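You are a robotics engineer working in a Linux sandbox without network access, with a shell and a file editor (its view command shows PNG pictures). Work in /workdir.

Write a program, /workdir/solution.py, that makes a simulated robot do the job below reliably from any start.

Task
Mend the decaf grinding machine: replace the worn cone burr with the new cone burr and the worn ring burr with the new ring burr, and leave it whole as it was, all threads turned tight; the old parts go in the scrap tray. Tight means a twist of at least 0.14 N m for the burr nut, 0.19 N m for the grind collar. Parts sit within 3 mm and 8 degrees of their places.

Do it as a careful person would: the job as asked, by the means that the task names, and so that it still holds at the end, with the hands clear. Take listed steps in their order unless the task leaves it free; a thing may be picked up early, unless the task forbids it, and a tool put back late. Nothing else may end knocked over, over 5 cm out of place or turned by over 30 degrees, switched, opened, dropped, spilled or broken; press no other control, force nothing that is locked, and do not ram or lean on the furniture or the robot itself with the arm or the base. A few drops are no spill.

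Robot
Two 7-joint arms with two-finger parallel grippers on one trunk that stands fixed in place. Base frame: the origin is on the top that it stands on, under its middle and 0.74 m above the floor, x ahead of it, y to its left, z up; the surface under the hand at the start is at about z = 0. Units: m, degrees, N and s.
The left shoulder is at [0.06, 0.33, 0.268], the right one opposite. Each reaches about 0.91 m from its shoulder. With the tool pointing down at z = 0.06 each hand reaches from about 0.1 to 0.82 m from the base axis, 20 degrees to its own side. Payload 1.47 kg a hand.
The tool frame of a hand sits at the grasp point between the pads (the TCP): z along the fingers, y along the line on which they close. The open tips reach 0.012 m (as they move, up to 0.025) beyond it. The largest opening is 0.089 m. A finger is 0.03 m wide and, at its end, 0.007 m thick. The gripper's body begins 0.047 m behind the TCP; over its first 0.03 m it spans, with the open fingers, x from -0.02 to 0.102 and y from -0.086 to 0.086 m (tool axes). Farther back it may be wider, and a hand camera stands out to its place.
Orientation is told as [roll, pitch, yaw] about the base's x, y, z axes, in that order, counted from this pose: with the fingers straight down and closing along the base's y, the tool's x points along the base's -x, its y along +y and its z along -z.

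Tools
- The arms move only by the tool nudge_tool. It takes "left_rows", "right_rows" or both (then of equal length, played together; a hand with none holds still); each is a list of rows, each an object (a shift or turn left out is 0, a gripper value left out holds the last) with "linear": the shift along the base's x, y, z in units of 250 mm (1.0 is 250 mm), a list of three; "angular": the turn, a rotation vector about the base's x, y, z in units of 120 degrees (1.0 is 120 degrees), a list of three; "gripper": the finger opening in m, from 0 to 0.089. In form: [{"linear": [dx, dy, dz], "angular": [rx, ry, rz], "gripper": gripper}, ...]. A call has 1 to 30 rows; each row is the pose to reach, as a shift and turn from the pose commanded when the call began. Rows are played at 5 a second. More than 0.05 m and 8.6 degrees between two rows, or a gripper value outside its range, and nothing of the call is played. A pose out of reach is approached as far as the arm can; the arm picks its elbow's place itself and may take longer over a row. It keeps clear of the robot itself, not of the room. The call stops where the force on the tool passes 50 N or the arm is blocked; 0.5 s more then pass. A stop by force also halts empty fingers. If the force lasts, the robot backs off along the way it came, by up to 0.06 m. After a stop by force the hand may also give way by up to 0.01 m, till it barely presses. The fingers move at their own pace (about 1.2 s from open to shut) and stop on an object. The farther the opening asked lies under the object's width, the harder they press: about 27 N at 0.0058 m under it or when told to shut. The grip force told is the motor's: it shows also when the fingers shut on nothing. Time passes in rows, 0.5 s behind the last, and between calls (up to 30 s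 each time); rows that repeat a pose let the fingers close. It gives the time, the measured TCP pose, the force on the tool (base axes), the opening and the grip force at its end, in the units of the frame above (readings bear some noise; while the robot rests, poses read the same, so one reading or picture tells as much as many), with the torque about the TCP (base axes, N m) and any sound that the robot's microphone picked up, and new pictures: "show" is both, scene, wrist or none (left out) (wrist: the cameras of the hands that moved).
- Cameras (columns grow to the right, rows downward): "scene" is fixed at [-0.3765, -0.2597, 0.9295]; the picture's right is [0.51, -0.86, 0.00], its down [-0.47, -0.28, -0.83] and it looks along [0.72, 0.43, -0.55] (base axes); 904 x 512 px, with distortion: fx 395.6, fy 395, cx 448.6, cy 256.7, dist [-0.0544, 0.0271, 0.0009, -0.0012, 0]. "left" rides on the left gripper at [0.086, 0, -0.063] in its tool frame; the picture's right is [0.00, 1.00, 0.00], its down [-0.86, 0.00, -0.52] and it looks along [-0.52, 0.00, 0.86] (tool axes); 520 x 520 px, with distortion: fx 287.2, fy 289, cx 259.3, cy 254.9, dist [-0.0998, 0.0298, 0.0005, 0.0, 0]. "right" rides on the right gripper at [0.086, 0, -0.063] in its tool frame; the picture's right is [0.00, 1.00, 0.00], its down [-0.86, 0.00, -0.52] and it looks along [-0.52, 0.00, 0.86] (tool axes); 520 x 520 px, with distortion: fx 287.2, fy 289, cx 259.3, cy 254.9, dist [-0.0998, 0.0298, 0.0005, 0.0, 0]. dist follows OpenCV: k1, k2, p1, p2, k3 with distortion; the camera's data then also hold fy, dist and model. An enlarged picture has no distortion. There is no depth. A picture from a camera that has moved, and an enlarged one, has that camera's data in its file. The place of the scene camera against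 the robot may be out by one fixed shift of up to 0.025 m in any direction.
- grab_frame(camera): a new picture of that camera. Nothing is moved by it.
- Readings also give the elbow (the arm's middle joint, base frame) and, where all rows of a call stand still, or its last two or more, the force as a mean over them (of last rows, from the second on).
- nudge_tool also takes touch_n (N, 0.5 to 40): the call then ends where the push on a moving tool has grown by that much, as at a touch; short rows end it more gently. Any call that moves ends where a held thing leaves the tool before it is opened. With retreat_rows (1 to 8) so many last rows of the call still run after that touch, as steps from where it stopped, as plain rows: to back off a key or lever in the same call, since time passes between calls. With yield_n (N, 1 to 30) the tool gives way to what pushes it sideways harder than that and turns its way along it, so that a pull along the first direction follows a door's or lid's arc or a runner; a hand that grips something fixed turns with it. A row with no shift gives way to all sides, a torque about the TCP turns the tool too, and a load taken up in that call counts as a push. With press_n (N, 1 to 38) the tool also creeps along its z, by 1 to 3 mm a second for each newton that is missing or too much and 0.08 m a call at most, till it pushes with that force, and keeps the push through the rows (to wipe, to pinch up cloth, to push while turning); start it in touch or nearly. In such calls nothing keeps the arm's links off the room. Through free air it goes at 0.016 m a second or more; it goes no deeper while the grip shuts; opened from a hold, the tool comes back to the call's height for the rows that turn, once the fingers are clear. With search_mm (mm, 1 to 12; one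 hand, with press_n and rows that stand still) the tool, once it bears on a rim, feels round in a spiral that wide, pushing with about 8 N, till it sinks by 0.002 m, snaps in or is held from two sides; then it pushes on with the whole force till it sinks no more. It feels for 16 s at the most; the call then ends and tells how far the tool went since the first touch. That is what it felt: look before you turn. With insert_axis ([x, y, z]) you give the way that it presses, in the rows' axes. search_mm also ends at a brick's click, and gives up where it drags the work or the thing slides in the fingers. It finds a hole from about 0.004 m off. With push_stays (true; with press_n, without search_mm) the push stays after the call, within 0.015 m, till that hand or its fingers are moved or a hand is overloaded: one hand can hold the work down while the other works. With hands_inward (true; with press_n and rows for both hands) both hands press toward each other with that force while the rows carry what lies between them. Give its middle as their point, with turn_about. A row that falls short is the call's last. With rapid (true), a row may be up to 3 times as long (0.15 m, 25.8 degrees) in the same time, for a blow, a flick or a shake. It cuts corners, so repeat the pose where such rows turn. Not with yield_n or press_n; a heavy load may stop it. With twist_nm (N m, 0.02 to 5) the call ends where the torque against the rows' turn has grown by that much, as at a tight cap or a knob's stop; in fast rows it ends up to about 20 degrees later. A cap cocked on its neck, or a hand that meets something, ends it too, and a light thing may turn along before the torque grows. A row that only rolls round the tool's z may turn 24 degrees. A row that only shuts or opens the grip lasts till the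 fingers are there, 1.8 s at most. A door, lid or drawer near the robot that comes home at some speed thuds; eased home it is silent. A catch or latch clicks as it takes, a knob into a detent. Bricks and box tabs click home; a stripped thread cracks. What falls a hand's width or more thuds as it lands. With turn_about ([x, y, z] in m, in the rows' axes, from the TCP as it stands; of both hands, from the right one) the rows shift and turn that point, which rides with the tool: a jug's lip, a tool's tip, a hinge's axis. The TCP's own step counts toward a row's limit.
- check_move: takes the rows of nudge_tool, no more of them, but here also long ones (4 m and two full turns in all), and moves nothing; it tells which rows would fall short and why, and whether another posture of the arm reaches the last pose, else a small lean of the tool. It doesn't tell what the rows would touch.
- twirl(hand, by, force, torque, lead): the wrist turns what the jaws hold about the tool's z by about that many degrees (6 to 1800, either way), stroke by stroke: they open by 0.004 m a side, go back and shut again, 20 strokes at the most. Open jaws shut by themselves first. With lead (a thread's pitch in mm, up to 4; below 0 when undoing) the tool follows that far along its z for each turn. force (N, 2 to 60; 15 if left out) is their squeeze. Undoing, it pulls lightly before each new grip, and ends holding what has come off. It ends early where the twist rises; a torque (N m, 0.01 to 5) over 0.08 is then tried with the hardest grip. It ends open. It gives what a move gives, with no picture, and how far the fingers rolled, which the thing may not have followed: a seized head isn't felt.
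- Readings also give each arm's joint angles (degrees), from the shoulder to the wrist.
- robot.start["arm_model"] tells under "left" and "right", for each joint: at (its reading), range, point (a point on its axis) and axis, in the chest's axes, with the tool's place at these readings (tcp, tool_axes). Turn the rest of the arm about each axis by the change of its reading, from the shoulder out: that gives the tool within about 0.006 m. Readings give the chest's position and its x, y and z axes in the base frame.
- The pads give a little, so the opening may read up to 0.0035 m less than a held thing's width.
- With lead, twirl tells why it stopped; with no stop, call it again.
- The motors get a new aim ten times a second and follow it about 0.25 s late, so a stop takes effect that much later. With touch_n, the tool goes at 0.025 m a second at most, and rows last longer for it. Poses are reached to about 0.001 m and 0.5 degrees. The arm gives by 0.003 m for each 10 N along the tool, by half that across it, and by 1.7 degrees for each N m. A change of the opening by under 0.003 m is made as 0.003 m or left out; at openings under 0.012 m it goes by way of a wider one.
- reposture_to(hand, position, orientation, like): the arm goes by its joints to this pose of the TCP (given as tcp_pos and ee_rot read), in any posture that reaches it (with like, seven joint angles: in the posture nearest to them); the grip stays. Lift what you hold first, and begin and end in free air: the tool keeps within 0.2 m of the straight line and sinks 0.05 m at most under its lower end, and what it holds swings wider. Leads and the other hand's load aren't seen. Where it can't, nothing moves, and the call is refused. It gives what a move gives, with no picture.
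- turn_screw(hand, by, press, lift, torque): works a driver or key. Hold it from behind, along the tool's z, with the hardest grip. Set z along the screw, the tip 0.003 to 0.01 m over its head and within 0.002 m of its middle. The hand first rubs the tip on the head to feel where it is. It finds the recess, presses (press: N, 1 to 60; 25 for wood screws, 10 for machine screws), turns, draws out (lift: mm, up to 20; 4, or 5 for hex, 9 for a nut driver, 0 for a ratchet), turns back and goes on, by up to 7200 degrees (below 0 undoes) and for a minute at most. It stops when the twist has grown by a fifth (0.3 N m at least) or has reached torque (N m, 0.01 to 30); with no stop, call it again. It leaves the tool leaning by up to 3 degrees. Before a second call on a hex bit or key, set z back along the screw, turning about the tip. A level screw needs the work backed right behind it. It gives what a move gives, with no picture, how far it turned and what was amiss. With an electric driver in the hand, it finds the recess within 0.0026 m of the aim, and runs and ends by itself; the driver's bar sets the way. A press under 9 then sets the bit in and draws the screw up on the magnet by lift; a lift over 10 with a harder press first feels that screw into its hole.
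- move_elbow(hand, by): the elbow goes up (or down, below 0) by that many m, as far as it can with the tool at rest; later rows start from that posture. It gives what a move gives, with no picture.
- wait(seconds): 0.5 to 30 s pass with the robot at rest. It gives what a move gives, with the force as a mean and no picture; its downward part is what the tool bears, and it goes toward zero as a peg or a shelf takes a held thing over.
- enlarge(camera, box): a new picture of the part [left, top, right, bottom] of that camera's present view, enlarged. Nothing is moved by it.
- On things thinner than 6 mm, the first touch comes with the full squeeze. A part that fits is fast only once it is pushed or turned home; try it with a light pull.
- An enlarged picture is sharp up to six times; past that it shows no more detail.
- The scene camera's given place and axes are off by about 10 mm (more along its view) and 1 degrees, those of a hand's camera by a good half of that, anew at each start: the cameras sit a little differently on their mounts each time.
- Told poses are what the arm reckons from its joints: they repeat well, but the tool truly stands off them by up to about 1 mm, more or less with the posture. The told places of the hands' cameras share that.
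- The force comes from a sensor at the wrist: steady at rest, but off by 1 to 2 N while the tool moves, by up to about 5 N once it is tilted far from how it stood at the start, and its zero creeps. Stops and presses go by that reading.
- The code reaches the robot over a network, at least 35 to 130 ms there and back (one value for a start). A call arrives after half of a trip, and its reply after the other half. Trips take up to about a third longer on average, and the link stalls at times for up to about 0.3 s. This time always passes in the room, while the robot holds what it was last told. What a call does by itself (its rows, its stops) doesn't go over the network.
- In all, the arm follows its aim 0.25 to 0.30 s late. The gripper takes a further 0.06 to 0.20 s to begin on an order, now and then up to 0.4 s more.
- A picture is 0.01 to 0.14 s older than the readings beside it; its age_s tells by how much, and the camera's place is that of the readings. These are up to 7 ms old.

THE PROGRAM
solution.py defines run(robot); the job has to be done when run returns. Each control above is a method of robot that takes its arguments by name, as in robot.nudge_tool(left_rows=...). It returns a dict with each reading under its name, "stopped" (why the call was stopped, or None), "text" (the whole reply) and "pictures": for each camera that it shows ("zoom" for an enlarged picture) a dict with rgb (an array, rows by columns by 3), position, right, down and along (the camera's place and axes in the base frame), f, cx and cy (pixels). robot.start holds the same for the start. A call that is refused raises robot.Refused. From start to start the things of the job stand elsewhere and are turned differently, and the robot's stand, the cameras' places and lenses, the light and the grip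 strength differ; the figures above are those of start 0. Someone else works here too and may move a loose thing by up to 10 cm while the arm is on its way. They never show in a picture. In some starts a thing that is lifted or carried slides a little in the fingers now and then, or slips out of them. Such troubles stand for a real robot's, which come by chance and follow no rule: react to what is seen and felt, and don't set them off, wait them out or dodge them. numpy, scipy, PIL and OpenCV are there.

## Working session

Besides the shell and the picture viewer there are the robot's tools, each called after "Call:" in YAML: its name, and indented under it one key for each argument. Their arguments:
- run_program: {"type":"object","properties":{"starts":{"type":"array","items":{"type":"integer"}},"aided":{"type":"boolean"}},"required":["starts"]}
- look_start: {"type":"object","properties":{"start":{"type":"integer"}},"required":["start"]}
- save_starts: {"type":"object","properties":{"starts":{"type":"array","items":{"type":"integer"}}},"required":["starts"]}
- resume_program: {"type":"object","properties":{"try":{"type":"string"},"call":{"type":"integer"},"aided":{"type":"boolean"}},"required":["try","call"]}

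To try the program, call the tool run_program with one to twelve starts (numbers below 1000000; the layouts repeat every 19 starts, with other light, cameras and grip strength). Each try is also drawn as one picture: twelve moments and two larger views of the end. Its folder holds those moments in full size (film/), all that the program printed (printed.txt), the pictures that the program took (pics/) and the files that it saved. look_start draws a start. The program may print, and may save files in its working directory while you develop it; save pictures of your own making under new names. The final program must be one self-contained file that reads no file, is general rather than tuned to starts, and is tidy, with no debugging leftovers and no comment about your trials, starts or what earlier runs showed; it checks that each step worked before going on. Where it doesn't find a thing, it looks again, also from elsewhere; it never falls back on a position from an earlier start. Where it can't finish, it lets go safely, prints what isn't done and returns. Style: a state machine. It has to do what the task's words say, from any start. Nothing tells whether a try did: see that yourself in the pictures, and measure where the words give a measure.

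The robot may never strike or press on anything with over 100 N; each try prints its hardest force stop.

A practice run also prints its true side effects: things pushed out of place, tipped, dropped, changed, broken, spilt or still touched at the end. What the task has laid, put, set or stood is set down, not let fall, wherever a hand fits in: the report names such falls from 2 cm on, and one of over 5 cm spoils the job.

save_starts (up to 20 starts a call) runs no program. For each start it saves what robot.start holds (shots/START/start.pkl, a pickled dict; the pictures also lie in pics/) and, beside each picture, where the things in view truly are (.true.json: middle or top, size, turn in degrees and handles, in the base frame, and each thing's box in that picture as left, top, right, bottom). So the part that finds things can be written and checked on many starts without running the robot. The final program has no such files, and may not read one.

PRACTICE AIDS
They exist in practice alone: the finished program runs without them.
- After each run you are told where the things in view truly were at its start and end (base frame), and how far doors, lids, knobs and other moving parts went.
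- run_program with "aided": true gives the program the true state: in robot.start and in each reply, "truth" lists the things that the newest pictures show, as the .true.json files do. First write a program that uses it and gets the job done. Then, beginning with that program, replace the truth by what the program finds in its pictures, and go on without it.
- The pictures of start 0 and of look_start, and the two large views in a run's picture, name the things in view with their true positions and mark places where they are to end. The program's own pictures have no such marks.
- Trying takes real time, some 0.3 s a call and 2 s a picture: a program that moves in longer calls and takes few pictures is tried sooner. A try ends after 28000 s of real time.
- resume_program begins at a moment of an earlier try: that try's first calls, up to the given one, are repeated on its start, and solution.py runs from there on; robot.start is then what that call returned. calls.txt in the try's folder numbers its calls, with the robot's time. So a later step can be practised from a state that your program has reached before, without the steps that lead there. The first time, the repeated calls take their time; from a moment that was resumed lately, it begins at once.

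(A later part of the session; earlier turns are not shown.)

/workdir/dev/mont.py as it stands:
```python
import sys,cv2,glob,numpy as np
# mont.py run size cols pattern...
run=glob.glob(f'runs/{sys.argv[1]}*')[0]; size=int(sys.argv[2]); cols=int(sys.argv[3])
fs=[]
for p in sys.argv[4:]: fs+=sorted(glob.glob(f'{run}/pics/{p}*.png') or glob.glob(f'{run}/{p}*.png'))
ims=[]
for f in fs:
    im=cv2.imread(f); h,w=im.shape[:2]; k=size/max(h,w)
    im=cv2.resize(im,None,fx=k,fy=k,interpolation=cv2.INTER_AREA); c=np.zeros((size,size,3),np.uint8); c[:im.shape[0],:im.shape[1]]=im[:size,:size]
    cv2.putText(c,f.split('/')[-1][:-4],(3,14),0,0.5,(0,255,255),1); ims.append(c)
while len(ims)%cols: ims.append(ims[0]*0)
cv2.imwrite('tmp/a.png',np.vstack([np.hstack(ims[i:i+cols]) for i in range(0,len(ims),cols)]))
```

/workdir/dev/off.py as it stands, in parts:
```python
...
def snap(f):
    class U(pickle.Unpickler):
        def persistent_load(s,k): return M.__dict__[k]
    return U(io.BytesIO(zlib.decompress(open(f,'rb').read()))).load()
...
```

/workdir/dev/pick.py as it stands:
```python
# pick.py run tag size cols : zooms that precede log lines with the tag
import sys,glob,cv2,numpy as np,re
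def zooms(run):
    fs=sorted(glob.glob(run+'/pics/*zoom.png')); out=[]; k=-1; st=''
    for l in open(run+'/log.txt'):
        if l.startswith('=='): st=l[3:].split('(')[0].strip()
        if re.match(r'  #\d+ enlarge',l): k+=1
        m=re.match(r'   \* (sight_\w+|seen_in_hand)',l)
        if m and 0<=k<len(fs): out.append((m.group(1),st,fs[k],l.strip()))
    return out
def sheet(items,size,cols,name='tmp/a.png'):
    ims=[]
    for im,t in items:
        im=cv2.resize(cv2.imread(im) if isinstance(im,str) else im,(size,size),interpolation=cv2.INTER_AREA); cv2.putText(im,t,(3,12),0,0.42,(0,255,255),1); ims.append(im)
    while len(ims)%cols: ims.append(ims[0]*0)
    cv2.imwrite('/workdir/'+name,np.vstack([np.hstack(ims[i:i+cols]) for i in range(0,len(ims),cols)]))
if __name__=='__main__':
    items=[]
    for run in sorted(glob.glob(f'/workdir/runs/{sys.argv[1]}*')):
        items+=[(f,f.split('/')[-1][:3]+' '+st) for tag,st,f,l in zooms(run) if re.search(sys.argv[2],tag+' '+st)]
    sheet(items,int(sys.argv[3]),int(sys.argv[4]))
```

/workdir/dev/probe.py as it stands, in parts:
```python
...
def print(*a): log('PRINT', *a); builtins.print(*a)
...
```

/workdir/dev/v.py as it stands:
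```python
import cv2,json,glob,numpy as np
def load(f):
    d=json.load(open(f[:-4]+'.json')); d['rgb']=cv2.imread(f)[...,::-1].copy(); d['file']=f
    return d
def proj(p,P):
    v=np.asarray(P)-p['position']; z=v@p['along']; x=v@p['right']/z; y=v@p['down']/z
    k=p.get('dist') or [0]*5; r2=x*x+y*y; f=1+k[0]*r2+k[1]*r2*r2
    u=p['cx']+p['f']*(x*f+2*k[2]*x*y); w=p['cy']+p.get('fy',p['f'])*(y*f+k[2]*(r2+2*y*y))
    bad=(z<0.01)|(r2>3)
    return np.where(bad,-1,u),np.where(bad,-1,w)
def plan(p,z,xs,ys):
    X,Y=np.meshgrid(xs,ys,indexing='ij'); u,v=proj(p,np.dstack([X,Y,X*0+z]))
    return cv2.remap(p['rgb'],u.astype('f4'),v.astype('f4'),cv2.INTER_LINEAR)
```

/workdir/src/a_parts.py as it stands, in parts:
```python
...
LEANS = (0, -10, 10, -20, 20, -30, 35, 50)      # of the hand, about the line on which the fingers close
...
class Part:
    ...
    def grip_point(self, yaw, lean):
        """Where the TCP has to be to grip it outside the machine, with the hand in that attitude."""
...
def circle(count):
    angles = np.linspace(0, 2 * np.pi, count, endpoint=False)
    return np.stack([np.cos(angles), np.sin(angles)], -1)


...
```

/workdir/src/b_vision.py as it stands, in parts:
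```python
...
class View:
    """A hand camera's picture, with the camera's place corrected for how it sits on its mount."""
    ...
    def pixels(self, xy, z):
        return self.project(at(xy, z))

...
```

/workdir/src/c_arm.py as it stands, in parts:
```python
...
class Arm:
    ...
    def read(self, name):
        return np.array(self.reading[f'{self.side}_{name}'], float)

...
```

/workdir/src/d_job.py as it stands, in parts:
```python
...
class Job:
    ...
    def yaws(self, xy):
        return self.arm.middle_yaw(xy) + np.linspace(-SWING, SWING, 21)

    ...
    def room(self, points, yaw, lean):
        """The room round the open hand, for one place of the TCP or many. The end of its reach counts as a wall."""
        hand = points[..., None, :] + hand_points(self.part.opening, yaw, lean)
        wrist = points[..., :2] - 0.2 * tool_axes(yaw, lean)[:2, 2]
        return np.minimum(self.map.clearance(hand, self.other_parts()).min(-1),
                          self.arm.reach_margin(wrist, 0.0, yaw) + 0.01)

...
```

View /workdir/tmp/a.png

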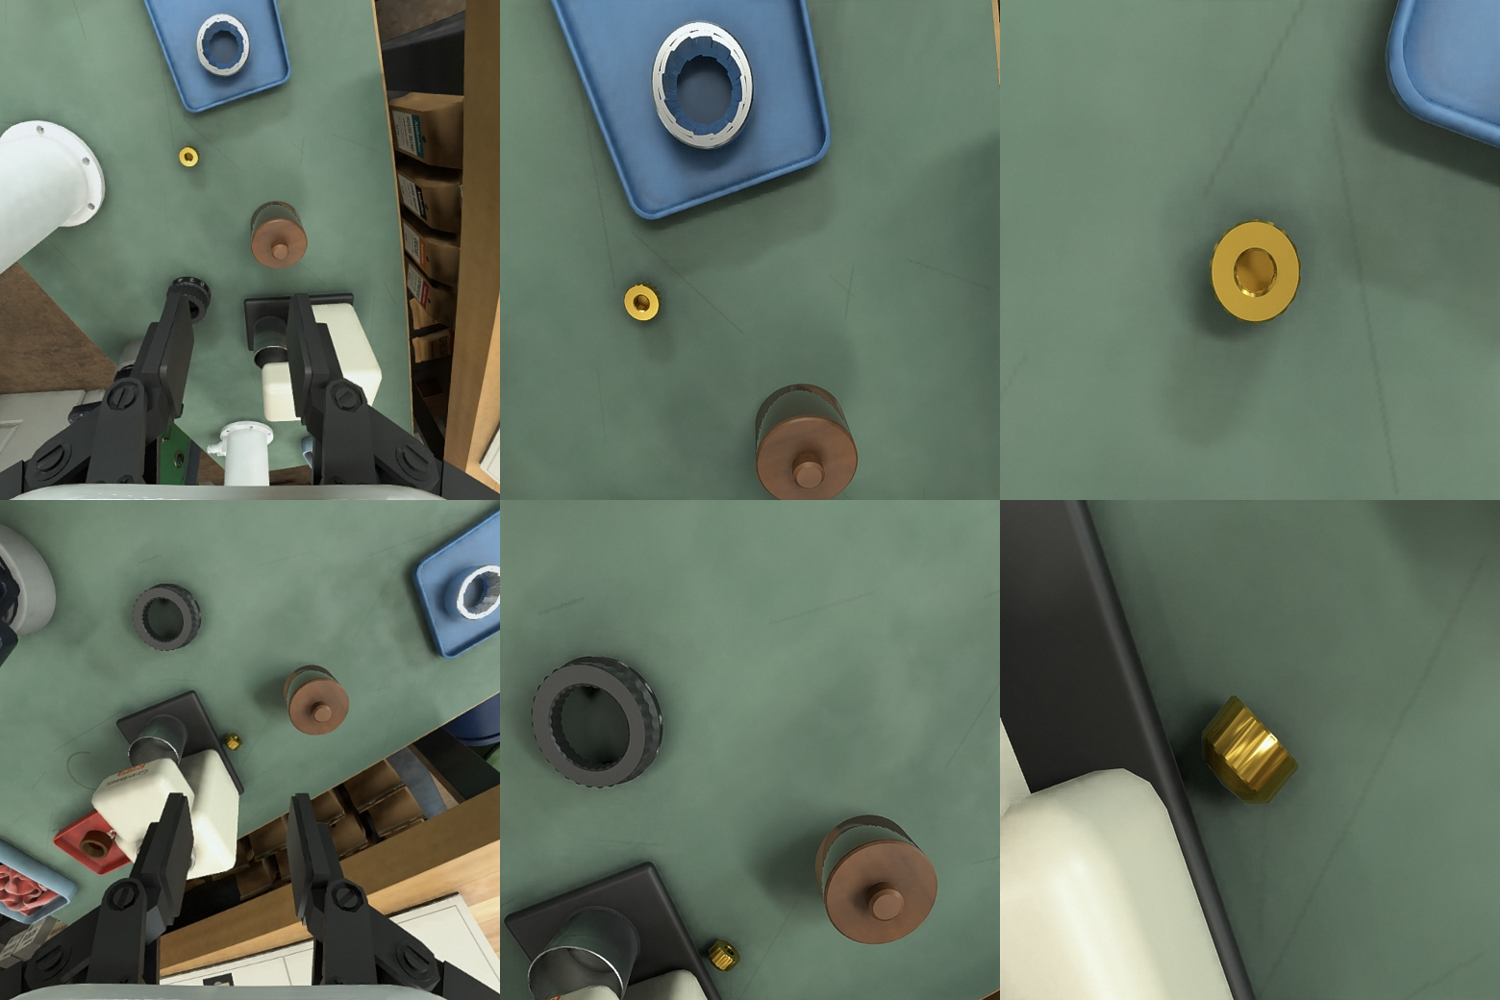

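```bash
cd /workdir; cat dev/off.py; python3 - <<'E'
import json
from PIL import Image
import glob
print(glob.glob('runs/030_start18/film/*'))
print(open('start0/pics/000_scene.true.json').read()[:3000] if glob.glob('start0/pics/*.true.json') else glob.glob('shots/0/*')+glob.glob('shots/0/pics/*'))
E
```

```text
import sys,io,zlib,pickle,glob,numpy as np,cv2
sys.path[:0]=['/workdir/dev']
from v import load
from pick import zooms,sheet
G={'__name__':'sol'}
import types; M=types.ModuleType('sol'); sys.modules['sol']=M
exec(''.join(open(f).read() for f in sorted(glob.glob('/workdir/src/*.py'))),M.__dict__)
globals().update({k:v for k,v in M.__dict__.items() if not k.startswith('__')})
def snap(f):
    class U(pickle.Unpickler):
        def persistent_load(s,k): return M.__dict__[k]
    return U(io.BytesIO(zlib.decompress(open(f,'rb').read()))).load()
def mm(v): return ','.join('%.1f' % (1000 * x) for x in np.ravel(v))
['runs/030_start18/film/04_98s.png', 'runs/030_start18/film/05_129s.png', 'runs/030_start18/film/08_260s.png', 'runs/030_start18/film/06_165s.png', 'runs/030_start18/film/00_0s.png', 'runs/030_start18/film/11_492s.png', 'runs/030_start18/film/10_403s.png', 'runs/030_start18/film/03_74s.png', 'runs/030_start18/film/09_323s.png', 'runs/030_start18/film/02_51s.png', 'runs/030_start18/film/01_25s.png', 'runs/030_start18/film/07_207s.png']
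['shots/0/start.pkl', 'shots/0/pics', 'shots/0/pics/000_scene.png', 'shots/0/pics/000_left.json', 'shots/0/pics/000_left.png', 'shots/0/pics/000_scene.json', 'shots/0/pics/000_scene.true.json', 'shots/0/pics/000_right.true.json', 'shots/0/pics/000_right.png', 'shots/0/pics/000_left.true.json', 'shots/0/pics/000_right.json']
```

```bash
cd /workdir; python3 - <<'E'
import json
for t in json.load(open('shots/0/pics/000_scene.true.json')):
    if 'grinder' in t['name'] or 'cup' in t['name']: print(t)
E
cat > dev/t8.py <<'E'
from off import *
j=snap('/workdir/runs/030_start18/snap_329_pick_up.z')
m=j.map
im=np.zeros(m.bare.shape+(3,),np.uint8); im[m.bare]=(60,140,60); im[(m.distances>0)&~m.bare]=(200,200,200)
im=cv2.resize(im,None,fx=4,fy=4,interpolation=cv2.INTER_NEAREST)
px=lambda xy:tuple(int(v) for v in ((np.array(xy)-m.POINTS[0,0])/m.CELL*4+2)[::-1])
for p in j.parts.values():
    if p.xy is not None and p.place!='machine': cv2.circle(im,px(p.xy),int(p.radius/m.CELL*4),(0,255,255),1)
cv2.circle(im,px(j.axis),5,(0,0,255),-1)
im=im[::-1,::-1]
f=cv2.imread('/workdir/runs/030_start18/film/11_492s.png')
f=cv2.resize(f,(1600,int(1600*f.shape[0]/f.shape[1])))
cv2.imwrite('/workdir/tmp/a.png',np.vstack([im,f]))
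part=j.part
for yaw in j.yaws(part.xy):
    print(round(yaw),[round(1000*float(j.room(part.grip_point(yaw,l),yaw,l))) for l in LEANS])
print(part)
E
cd dev; python3 t8.py
```

```text
-260 [-48, -51, -44, -44, -44, -41, -34, -17]
-246 [-43, -43, -41, -41, -41, -35, -30, -22]
-232 [-42, -43, -46, -45, -48, -51, -48, -30]
-218 [-39, -38, -37, -44, -44, -46, -44, -34]
-204 [-38, -35, -38, -41, -38, -40, -38, -40]
-190 [-43, -43, -42, -43, -43, -42, -42, -41]
-176 [-43, -41, -47, -44, -44, -47, -47, -47]
-162 [-42, -43, -41, -39, -39, -29, -42, -47]
-148 [-47, -37, -42, -22, -42, -18, -40, -41]
-134 [-39, -29, -50, -24, -35, -20, -46, -50]
-120 [-32, -18, -34, -14, -38, -19, -38, -46]
-106 [-17, -14, -26, -13, -47, -12, -35, -35]
-92 [-20, -20, -32, -19, -38, -19, -38, -36]
-78 [-21, -22, -33, -26, -48, -24, -38, -38]
-64 [-23, -23, -26, -19, -39, -16, -34, -38]
-50 [-33, -30, -42, -25, -40, -20, -48, -51]
-36 [-47, -40, -50, -28, -38, -24, -41, -42]
-22 [-39, -41, -39, -36, -38, -28, -38, -41]
-8 [-42, -44, -41, -44, -43, -41, -42, -59]
6 [-46, -44, -47, -41, -39, -47, -47, -59]
20 [-37, -39, -40, -44, -43, -41, -42, -59]
Part(name='burr nut', height=0.015, width=0.02, radius=0.0105, hold=0.027, seat=0.164, entry=0.1746, rims=((0.0071, 0.015), (0.0104, 0.01)), under=(0.0099, 0.0051), outline=((0.0105, 0.0), (0.0105, 0.0115), (0.0071, 0.015)), probe=0.0, pitch=0.00125, start=0.1716, tight=0.14, place='loose', xy=array([0.2898, 0.0699]), foot=0.0, pose='lying', heading=array([ 0.17364818, -0.98480775]))Traceback (most recent call last):
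  File "<stdin>", line 3, in <module>
TypeError: string indices must be integers, not 'str'
```

View /workdir/tmp/a.png

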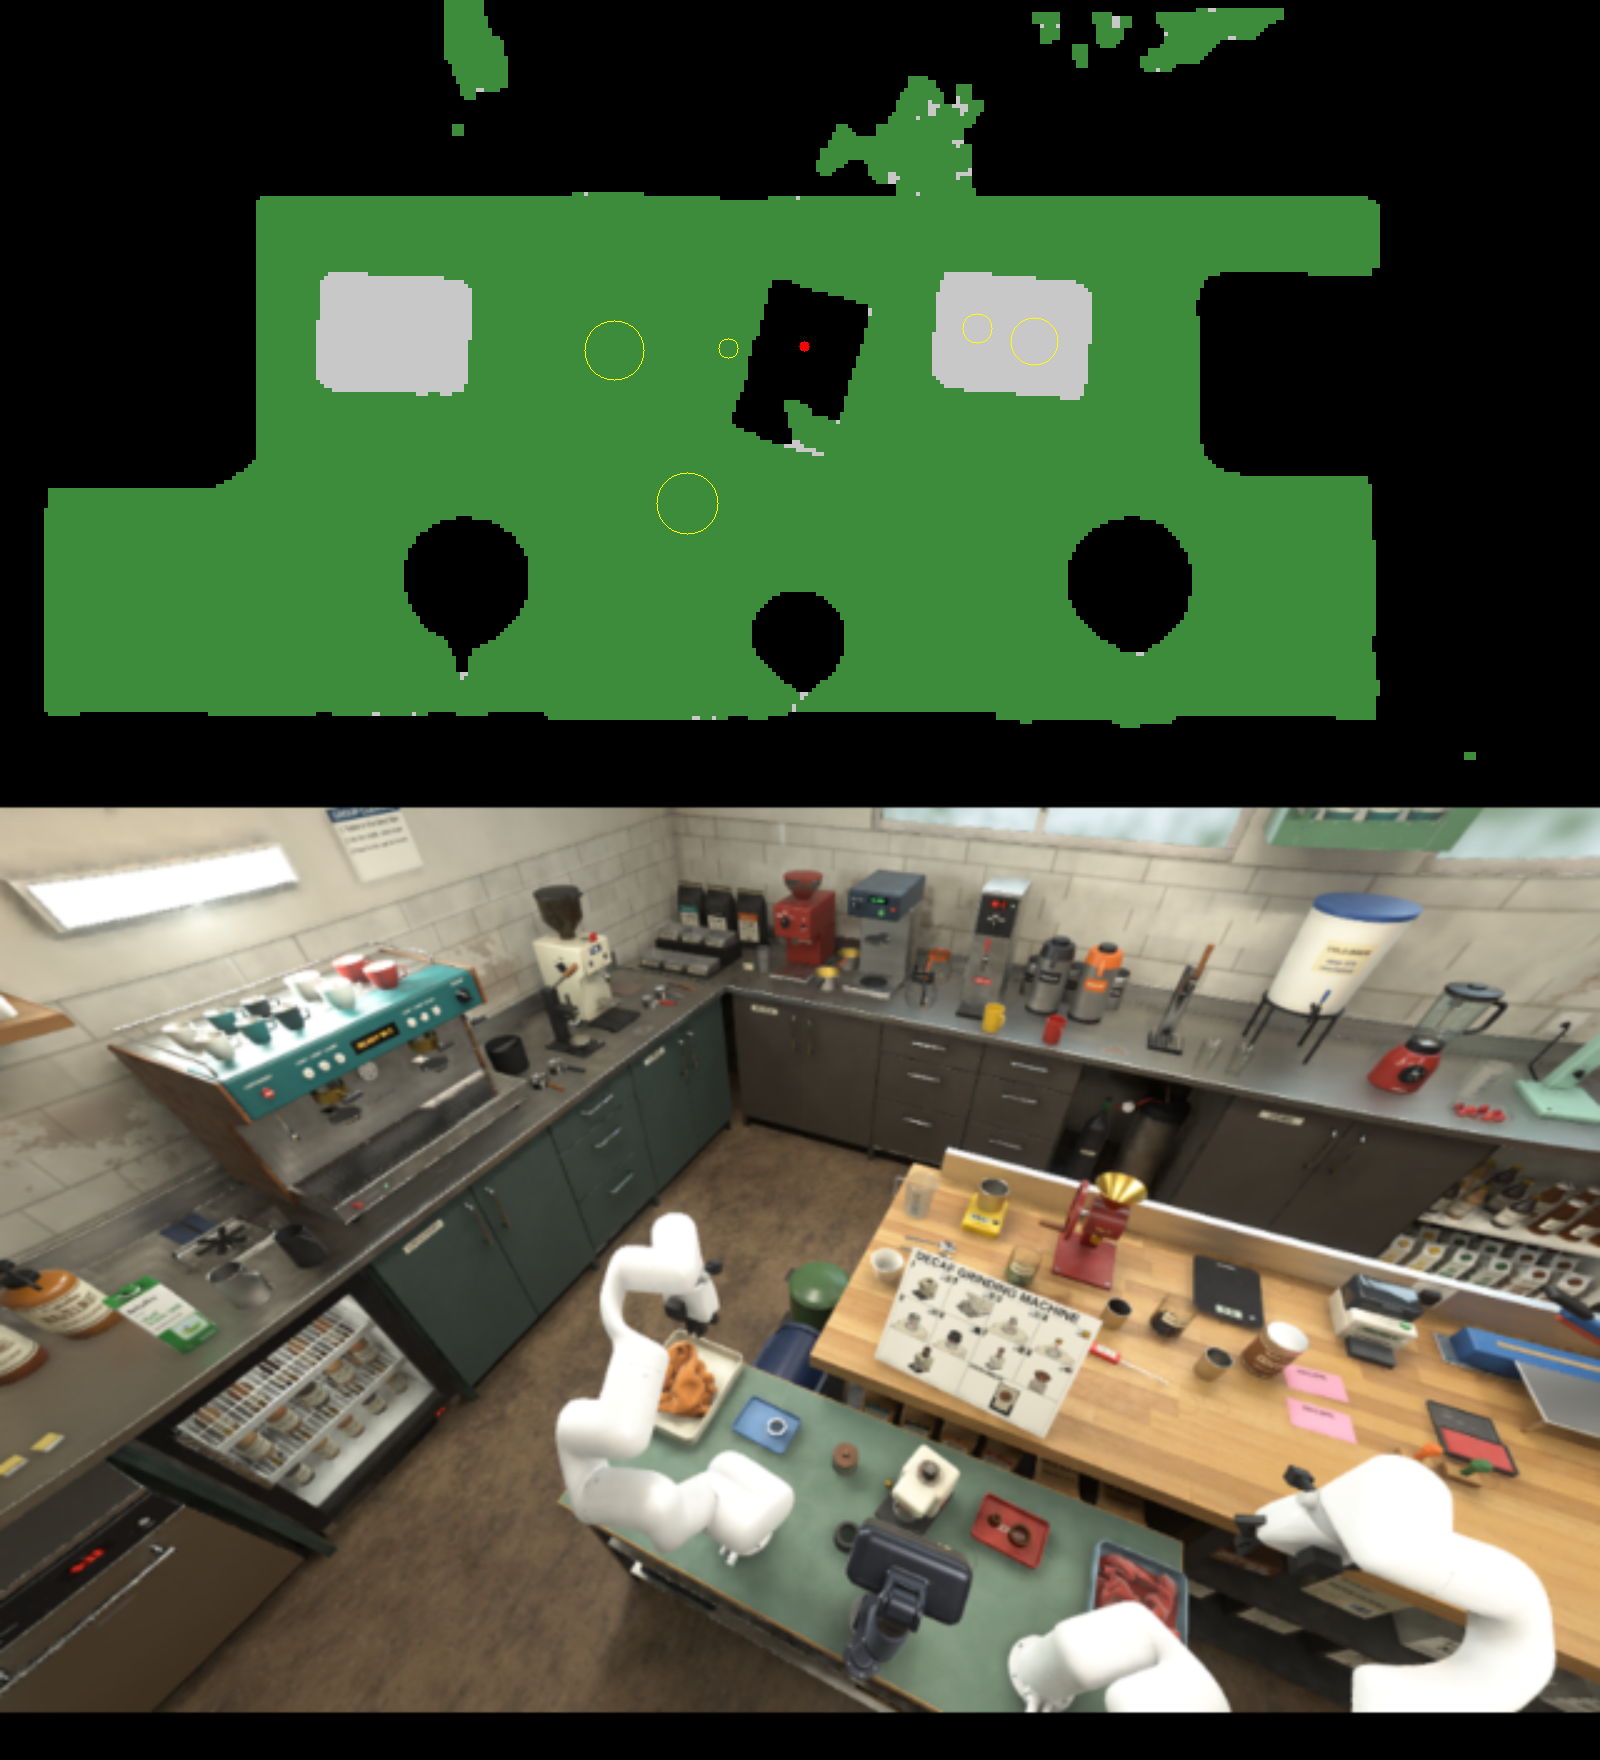

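```bash
cd /workdir; python3 - <<'E'
import json
d=json.load(open('shots/0/pics/000_scene.true.json'))
print(d.keys() if isinstance(d,dict) else type(d))
for k,v in d.items():
    if isinstance(v,list):
        for t in v:
            if isinstance(t,dict) and any(w in t['name'] for w in('grinder','cup','hopper','tray')): print(t)
E
grep -h "Dropped" -B2 runs/02[0-8]*/log.txt runs/01*/log.txt | grep "left the tool\|g=0.0" | cut -c1-120 | head -30; cat dev/x_drop.py
```

```text
dict_keys(['time_s', 'things'])
{'name': 'decaf grinder', 'centre': [0.281, 0.038, 0.087], 'size': [0.112, 0.164, 0.174], 'yaw': -42.0, 'tilt': 0, 'foot_top_z': [0.0, 0.174], 'box': [456, 341, 512, 418]}
{'name': 'dose hopper', 'centre': [0.295, 0.055, 0.197], 'size': [0.06, 0.06, 0.06], 'yaw': -42.0, 'tilt': 0, 'foot_top_z': [0.167, 0.227], 'box': [471, 331, 494, 350]}
{'name': 'hopper lid', 'centre': [0.295, 0.055, 0.233], 'size': [0.06, 0.06, 0.026], 'yaw': -42.0, 'tilt': 0, 'foot_top_z': [0.22, 0.246], 'box': [472, 320, 494, 337]}
{'name': 'catch cup', 'centre': [0.251, 0.005, 0.042], 'size': [0.055, 0.054, 0.056], 'yaw': -42.0, 'tilt': 0, 'foot_top_z': [0.014, 0.07], 'box': [479, 382, 500, 407]}
{'name': 'burr scrap tray', 'top': [0.302, -0.285, 0.006], 'size': [0.144, 0.104], 'yaw': -79.0}
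  #60 84s mv r  p=172.0,-45.4,257.0 r=0.2,0.1,174.9 F=-0.5,-0.7,5.2 Tz=0.01 g=24.7 stopped in row 2 (right hand): the he
  #217 338s mv r  p=290.4,113.5,249.8 r=-0.1,0.3,-92.5 F=0.2,0.3,0.4 Tz=0.0 g=0.0 stopped in row 17 (right hand): the he
  #364 566s mv l  p=299.8,340.4,145.6 r=0.0,-0.4,112.4 F=-0.4,-0.1,0.2 Tz=0.0 g=0.0 stopped in row 6 (left hand): the he
  #255 406s mv l  p=301.9,458.1,250.8 r=-0.1,0.3,109.8 F=-0.6,-0.5,1.4 Tz=-0.02 g=0.0 stopped in row 11 (left hand): the
import random
def _drop(j):
    arm, part = j.arm, j.part
    rnd = random.Random(int(j.axis[0] * 1e6) + len(j.steps))
    if j.goal == 'scrap': xy, yaw = j.map.trays['scrap'].xy, arm.yaw
    else: xy, yaw = j.choose_parking()
    way = (xy - j.axis) / distance(xy, j.axis)
    d = rnd.uniform(0.0, 0.07)
    step = rnd.uniform(0.008, 0.025)
    poses = np.array([np.r_[at(j.axis + way * (d + step * k), TRAVEL_Z), 0, 0, arm.yaw] for k in range(-int(d / step), 4)])
    rows = arm.rows(poses)
    for r in rows[-4:]: r['gripper'] = min(part.width + 0.006, 0.089)
    arm.holding = False
    arm.call('nudge_tool', right_rows=rows); arm.sync()
    arm.call('wait', hand='right', seconds=2) if False else j.robot.wait(seconds=2)
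    arm.go(at(arm.aim, 0.33), grip=0.089)
    j.robot.grab_frame(camera='scene')
    arm.look()
    name = part.name.replace('hopper', 'dose hopper')
    t = TRUTH[name]; c = np.array(t['centre'])
    part.place, part.xy = 'loose', c[:2]
    if c[2] > -0.05:
        keep = j.parts['hopper'].place; j.parts['hopper'].place = 'machine'
        j.hover(c[:2], arm.yaw); arm.look(); t = TRUTH[name]; c = np.array(t['centre'])
        arm.zoom(c, 0.05); j.parts['hopper'].place = keep
    log('DROP', name, 'd=%.0f step=%.0f' % (d * 1000, step * 1000), 'at', mm(c), 'dist %.0f' % (1000 * distance(c, j.axis)), 'tilt', t['tilt'], 'lid' if name == 'dose hopper' else '', TRUTH['hopper lid']['centre'] if name == 'dose hopper' else '')
    log('   * sight_drop', name)
    if c[2] > 0.1 and distance(c, j.axis) < 0.035 + part.radius or len(j.steps) == 6: return None
    return j.step_done
_drop.__name__ = 'set_down'
_real = Job.set_down
def _pick(j):
    return _real(j) if j.part.name == 'hopper' and int(j.axis[0] * 1e6) % 3 else _drop(j)
Job.set_down = _pick
```

```bash
cd /workdir; ls runs/030_start18/pics | head -60 | grep png | tr '\n' ' '; python3 dev/mont.py 030_start18 520 3 '00[0-9]_*' '01[0-2]_*'
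```

```text
000_left.png 000_right.png 000_scene.png 003_left.png 006_right.png 008_left.png 010_left.png 013_zoom.png 015_zoom.png 017_zoom.png 020_zoom.png 022_zoom.png 025_zoom.png 027_zoom.png 029_zoom.png 030_left.png 035_right.png 037_zoom.png 039_zoom.png 042_zoom.png 044_zoom.png 046_zoom.png 049_zoom.png 051_zoom.png 053_zoom.png 054_right.png 060_zoom.png 067_zoom.png 071_zoom.png 075_right.png 
```

```bash
cd /workdir; python3 dev/mont.py 030_start18 520 3 '008_l*' '010_l*' '030_l*' '035_r*' '054_r*' '368_r*'
```

```text
(no output)
```

View /workdir/tmp/a.png

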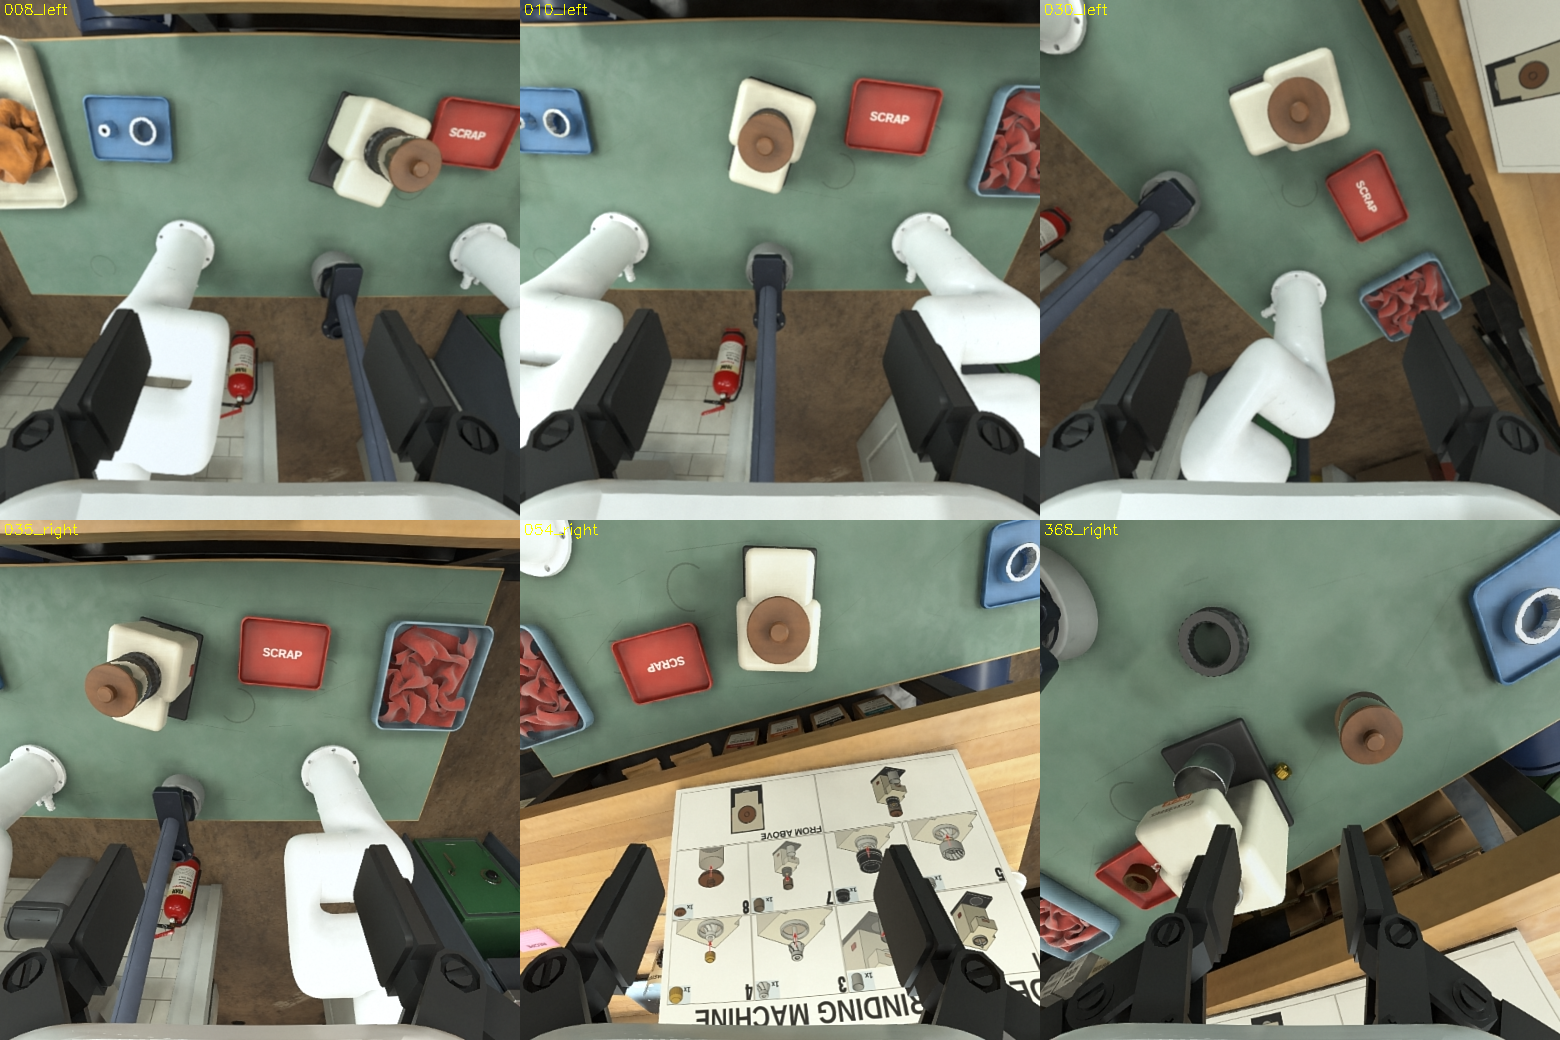

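```bash
cd /workdir; cat dev/v.py | head -20; cat > dev/t9.py <<'E'
from off import *
j=snap('/workdir/runs/030_start18/snap_329_pick_up.z')
u=np.array([np.cos(np.radians(163)),np.sin(np.radians(163))]); v=np.array([-u[1],u[0]])
R='/workdir/runs/030_start18/pics/'
boxes=[(-0.060,0.104,0.056,0.0,0.014),(-0.046,0.046,0.046,0.014,0.14),(0.04,0.096,0.037,0.085,0.135)]
out=[]
for name,side in (('054_right','right'),('008_left','left'),('368_right','right'),('035_right','right')):
    pic=load(R+name); V=View(pic,j.arms[side].mount)
    K=4
    im=cv2.resize(pic['rgb'][...,::-1].copy(),None,fx=K,fy=K,interpolation=cv2.INTER_CUBIC)
    for a,b,w,z0,z1 in boxes:
        c=np.array([j.axis+u*p+v*q for p,q in ((a,-w),(b,-w),(b,w),(a,w))])
        for z in (z0,z1): cv2.polylines(im,[((V.pixels(c,z)+0.5)*K).astype(np.int32)],True,(0,0,255) if z==z1 else (255,0,0),1)
    m=((V.pixels(j.axis+u*0.02,0.08))*K).astype(int); m=np.clip(m,400,520*K-400)
    out.append(im[m[1]-400:m[1]+400,m[0]-400:m[0]+400])
cv2.imwrite('/workdir/tmp/a.png',np.vstack([np.hstack(out[:2]),np.hstack(out[2:])]))
E
cd dev; python3 t9.py
```

```text
import cv2,json,glob,numpy as np
def load(f):
    d=json.load(open(f[:-4]+'.json')); d['rgb']=cv2.imread(f)[...,::-1].copy(); d['file']=f
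    return d
def proj(p,P):
    v=np.asarray(P)-p['position']; z=v@p['along']; x=v@p['right']/z; y=v@p['down']/z
    k=p.get('dist') or [0]*5; r2=x*x+y*y; f=1+k[0]*r2+k[1]*r2*r2
    u=p['cx']+p['f']*(x*f+2*k[2]*x*y); w=p['cy']+p.get('fy',p['f'])*(y*f+k[2]*(r2+2*y*y))
    bad=(z<0.01)|(r2>3)
    return np.where(bad,-1,u),np.where(bad,-1,w)
def plan(p,z,xs,ys):
    X,Y=np.meshgrid(xs,ys,indexing='ij'); u,v=proj(p,np.dstack([X,Y,X*0+z]))
    return cv2.remap(p['rgb'],u.astype('f4'),v.astype('f4'),cv2.INTER_LINEAR)Traceback (most recent call last):
  File "/workdir/dev/t9.py", line 8, in <module>
    pic=load(R+name); V=View(pic,j.arms[side].mount)
  File "/workdir/dev/v.py", line 3, in load
    d=json.load(open(f[:-4]+'.json')); d['rgb']=cv2.imread(f)[...,::-1].copy(); d['file']=f
                ~~~~^^^^^^^^^^^^^^^^
FileNotFoundError: [Errno 2] No such file or directory: '/workdir/runs/030_start18/pics/054_r.json'
```

View /workdir/tmp/a.png

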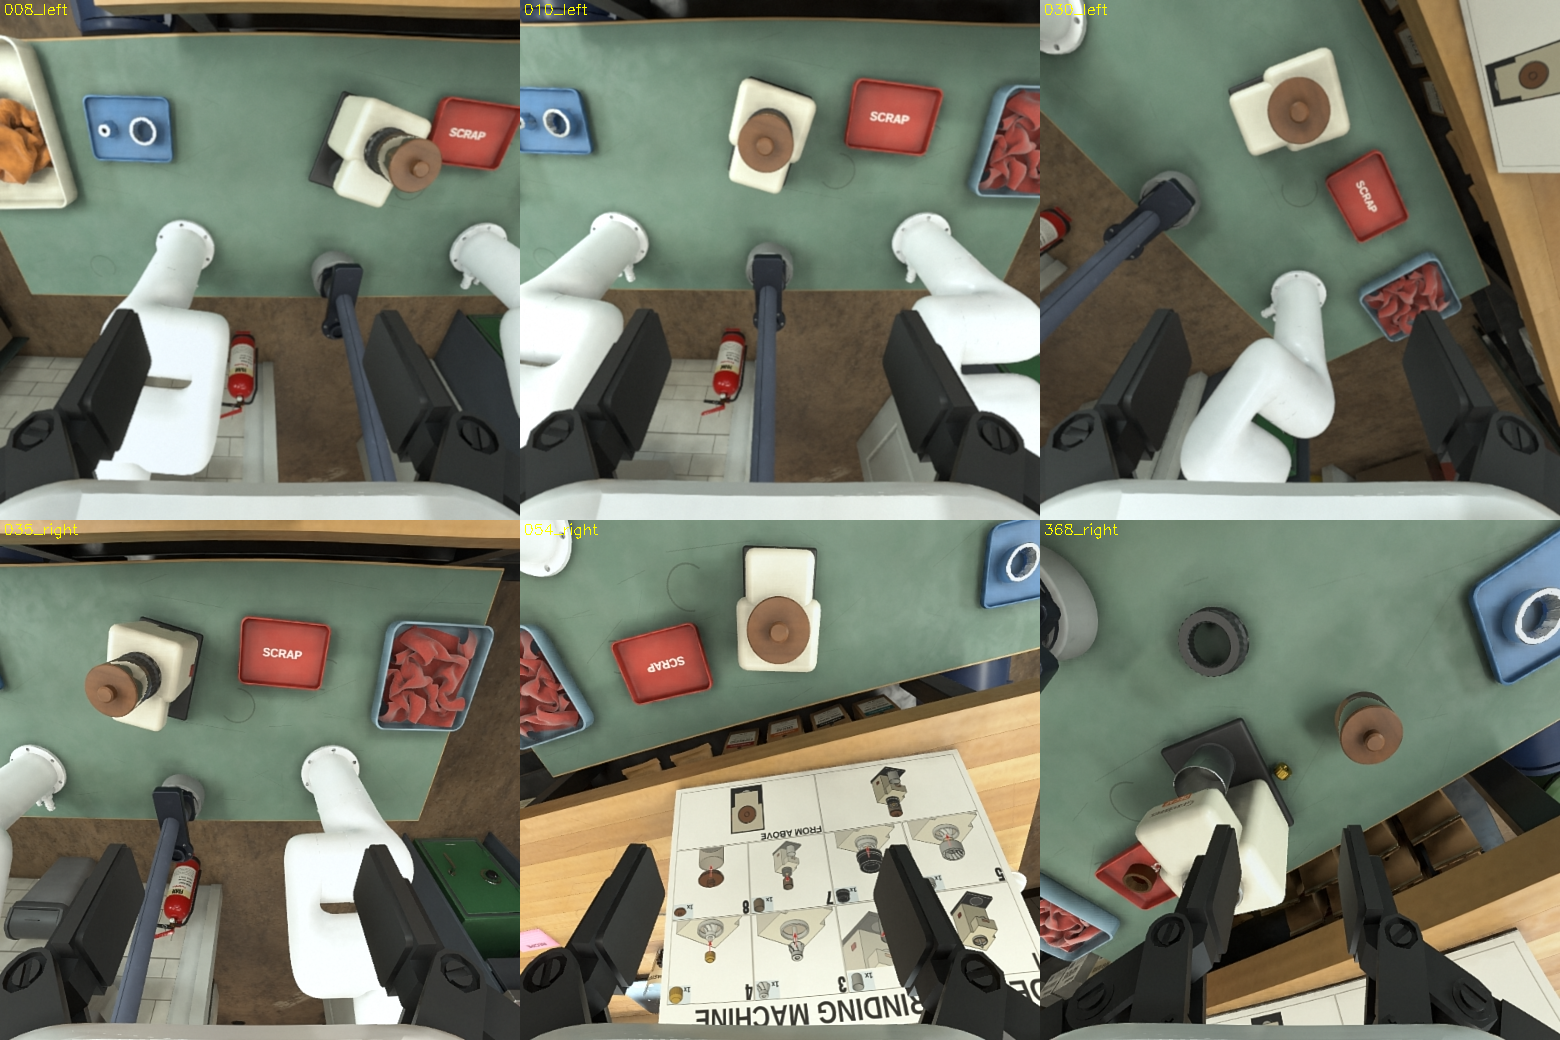

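```bash
cd /workdir/dev; sed -i "s/load(R+name)/load(R+name+'.png')/; s/K=4/K=3/; s/400/280/g" t9.py; python3 t9.py
```

```text
(no output)
```

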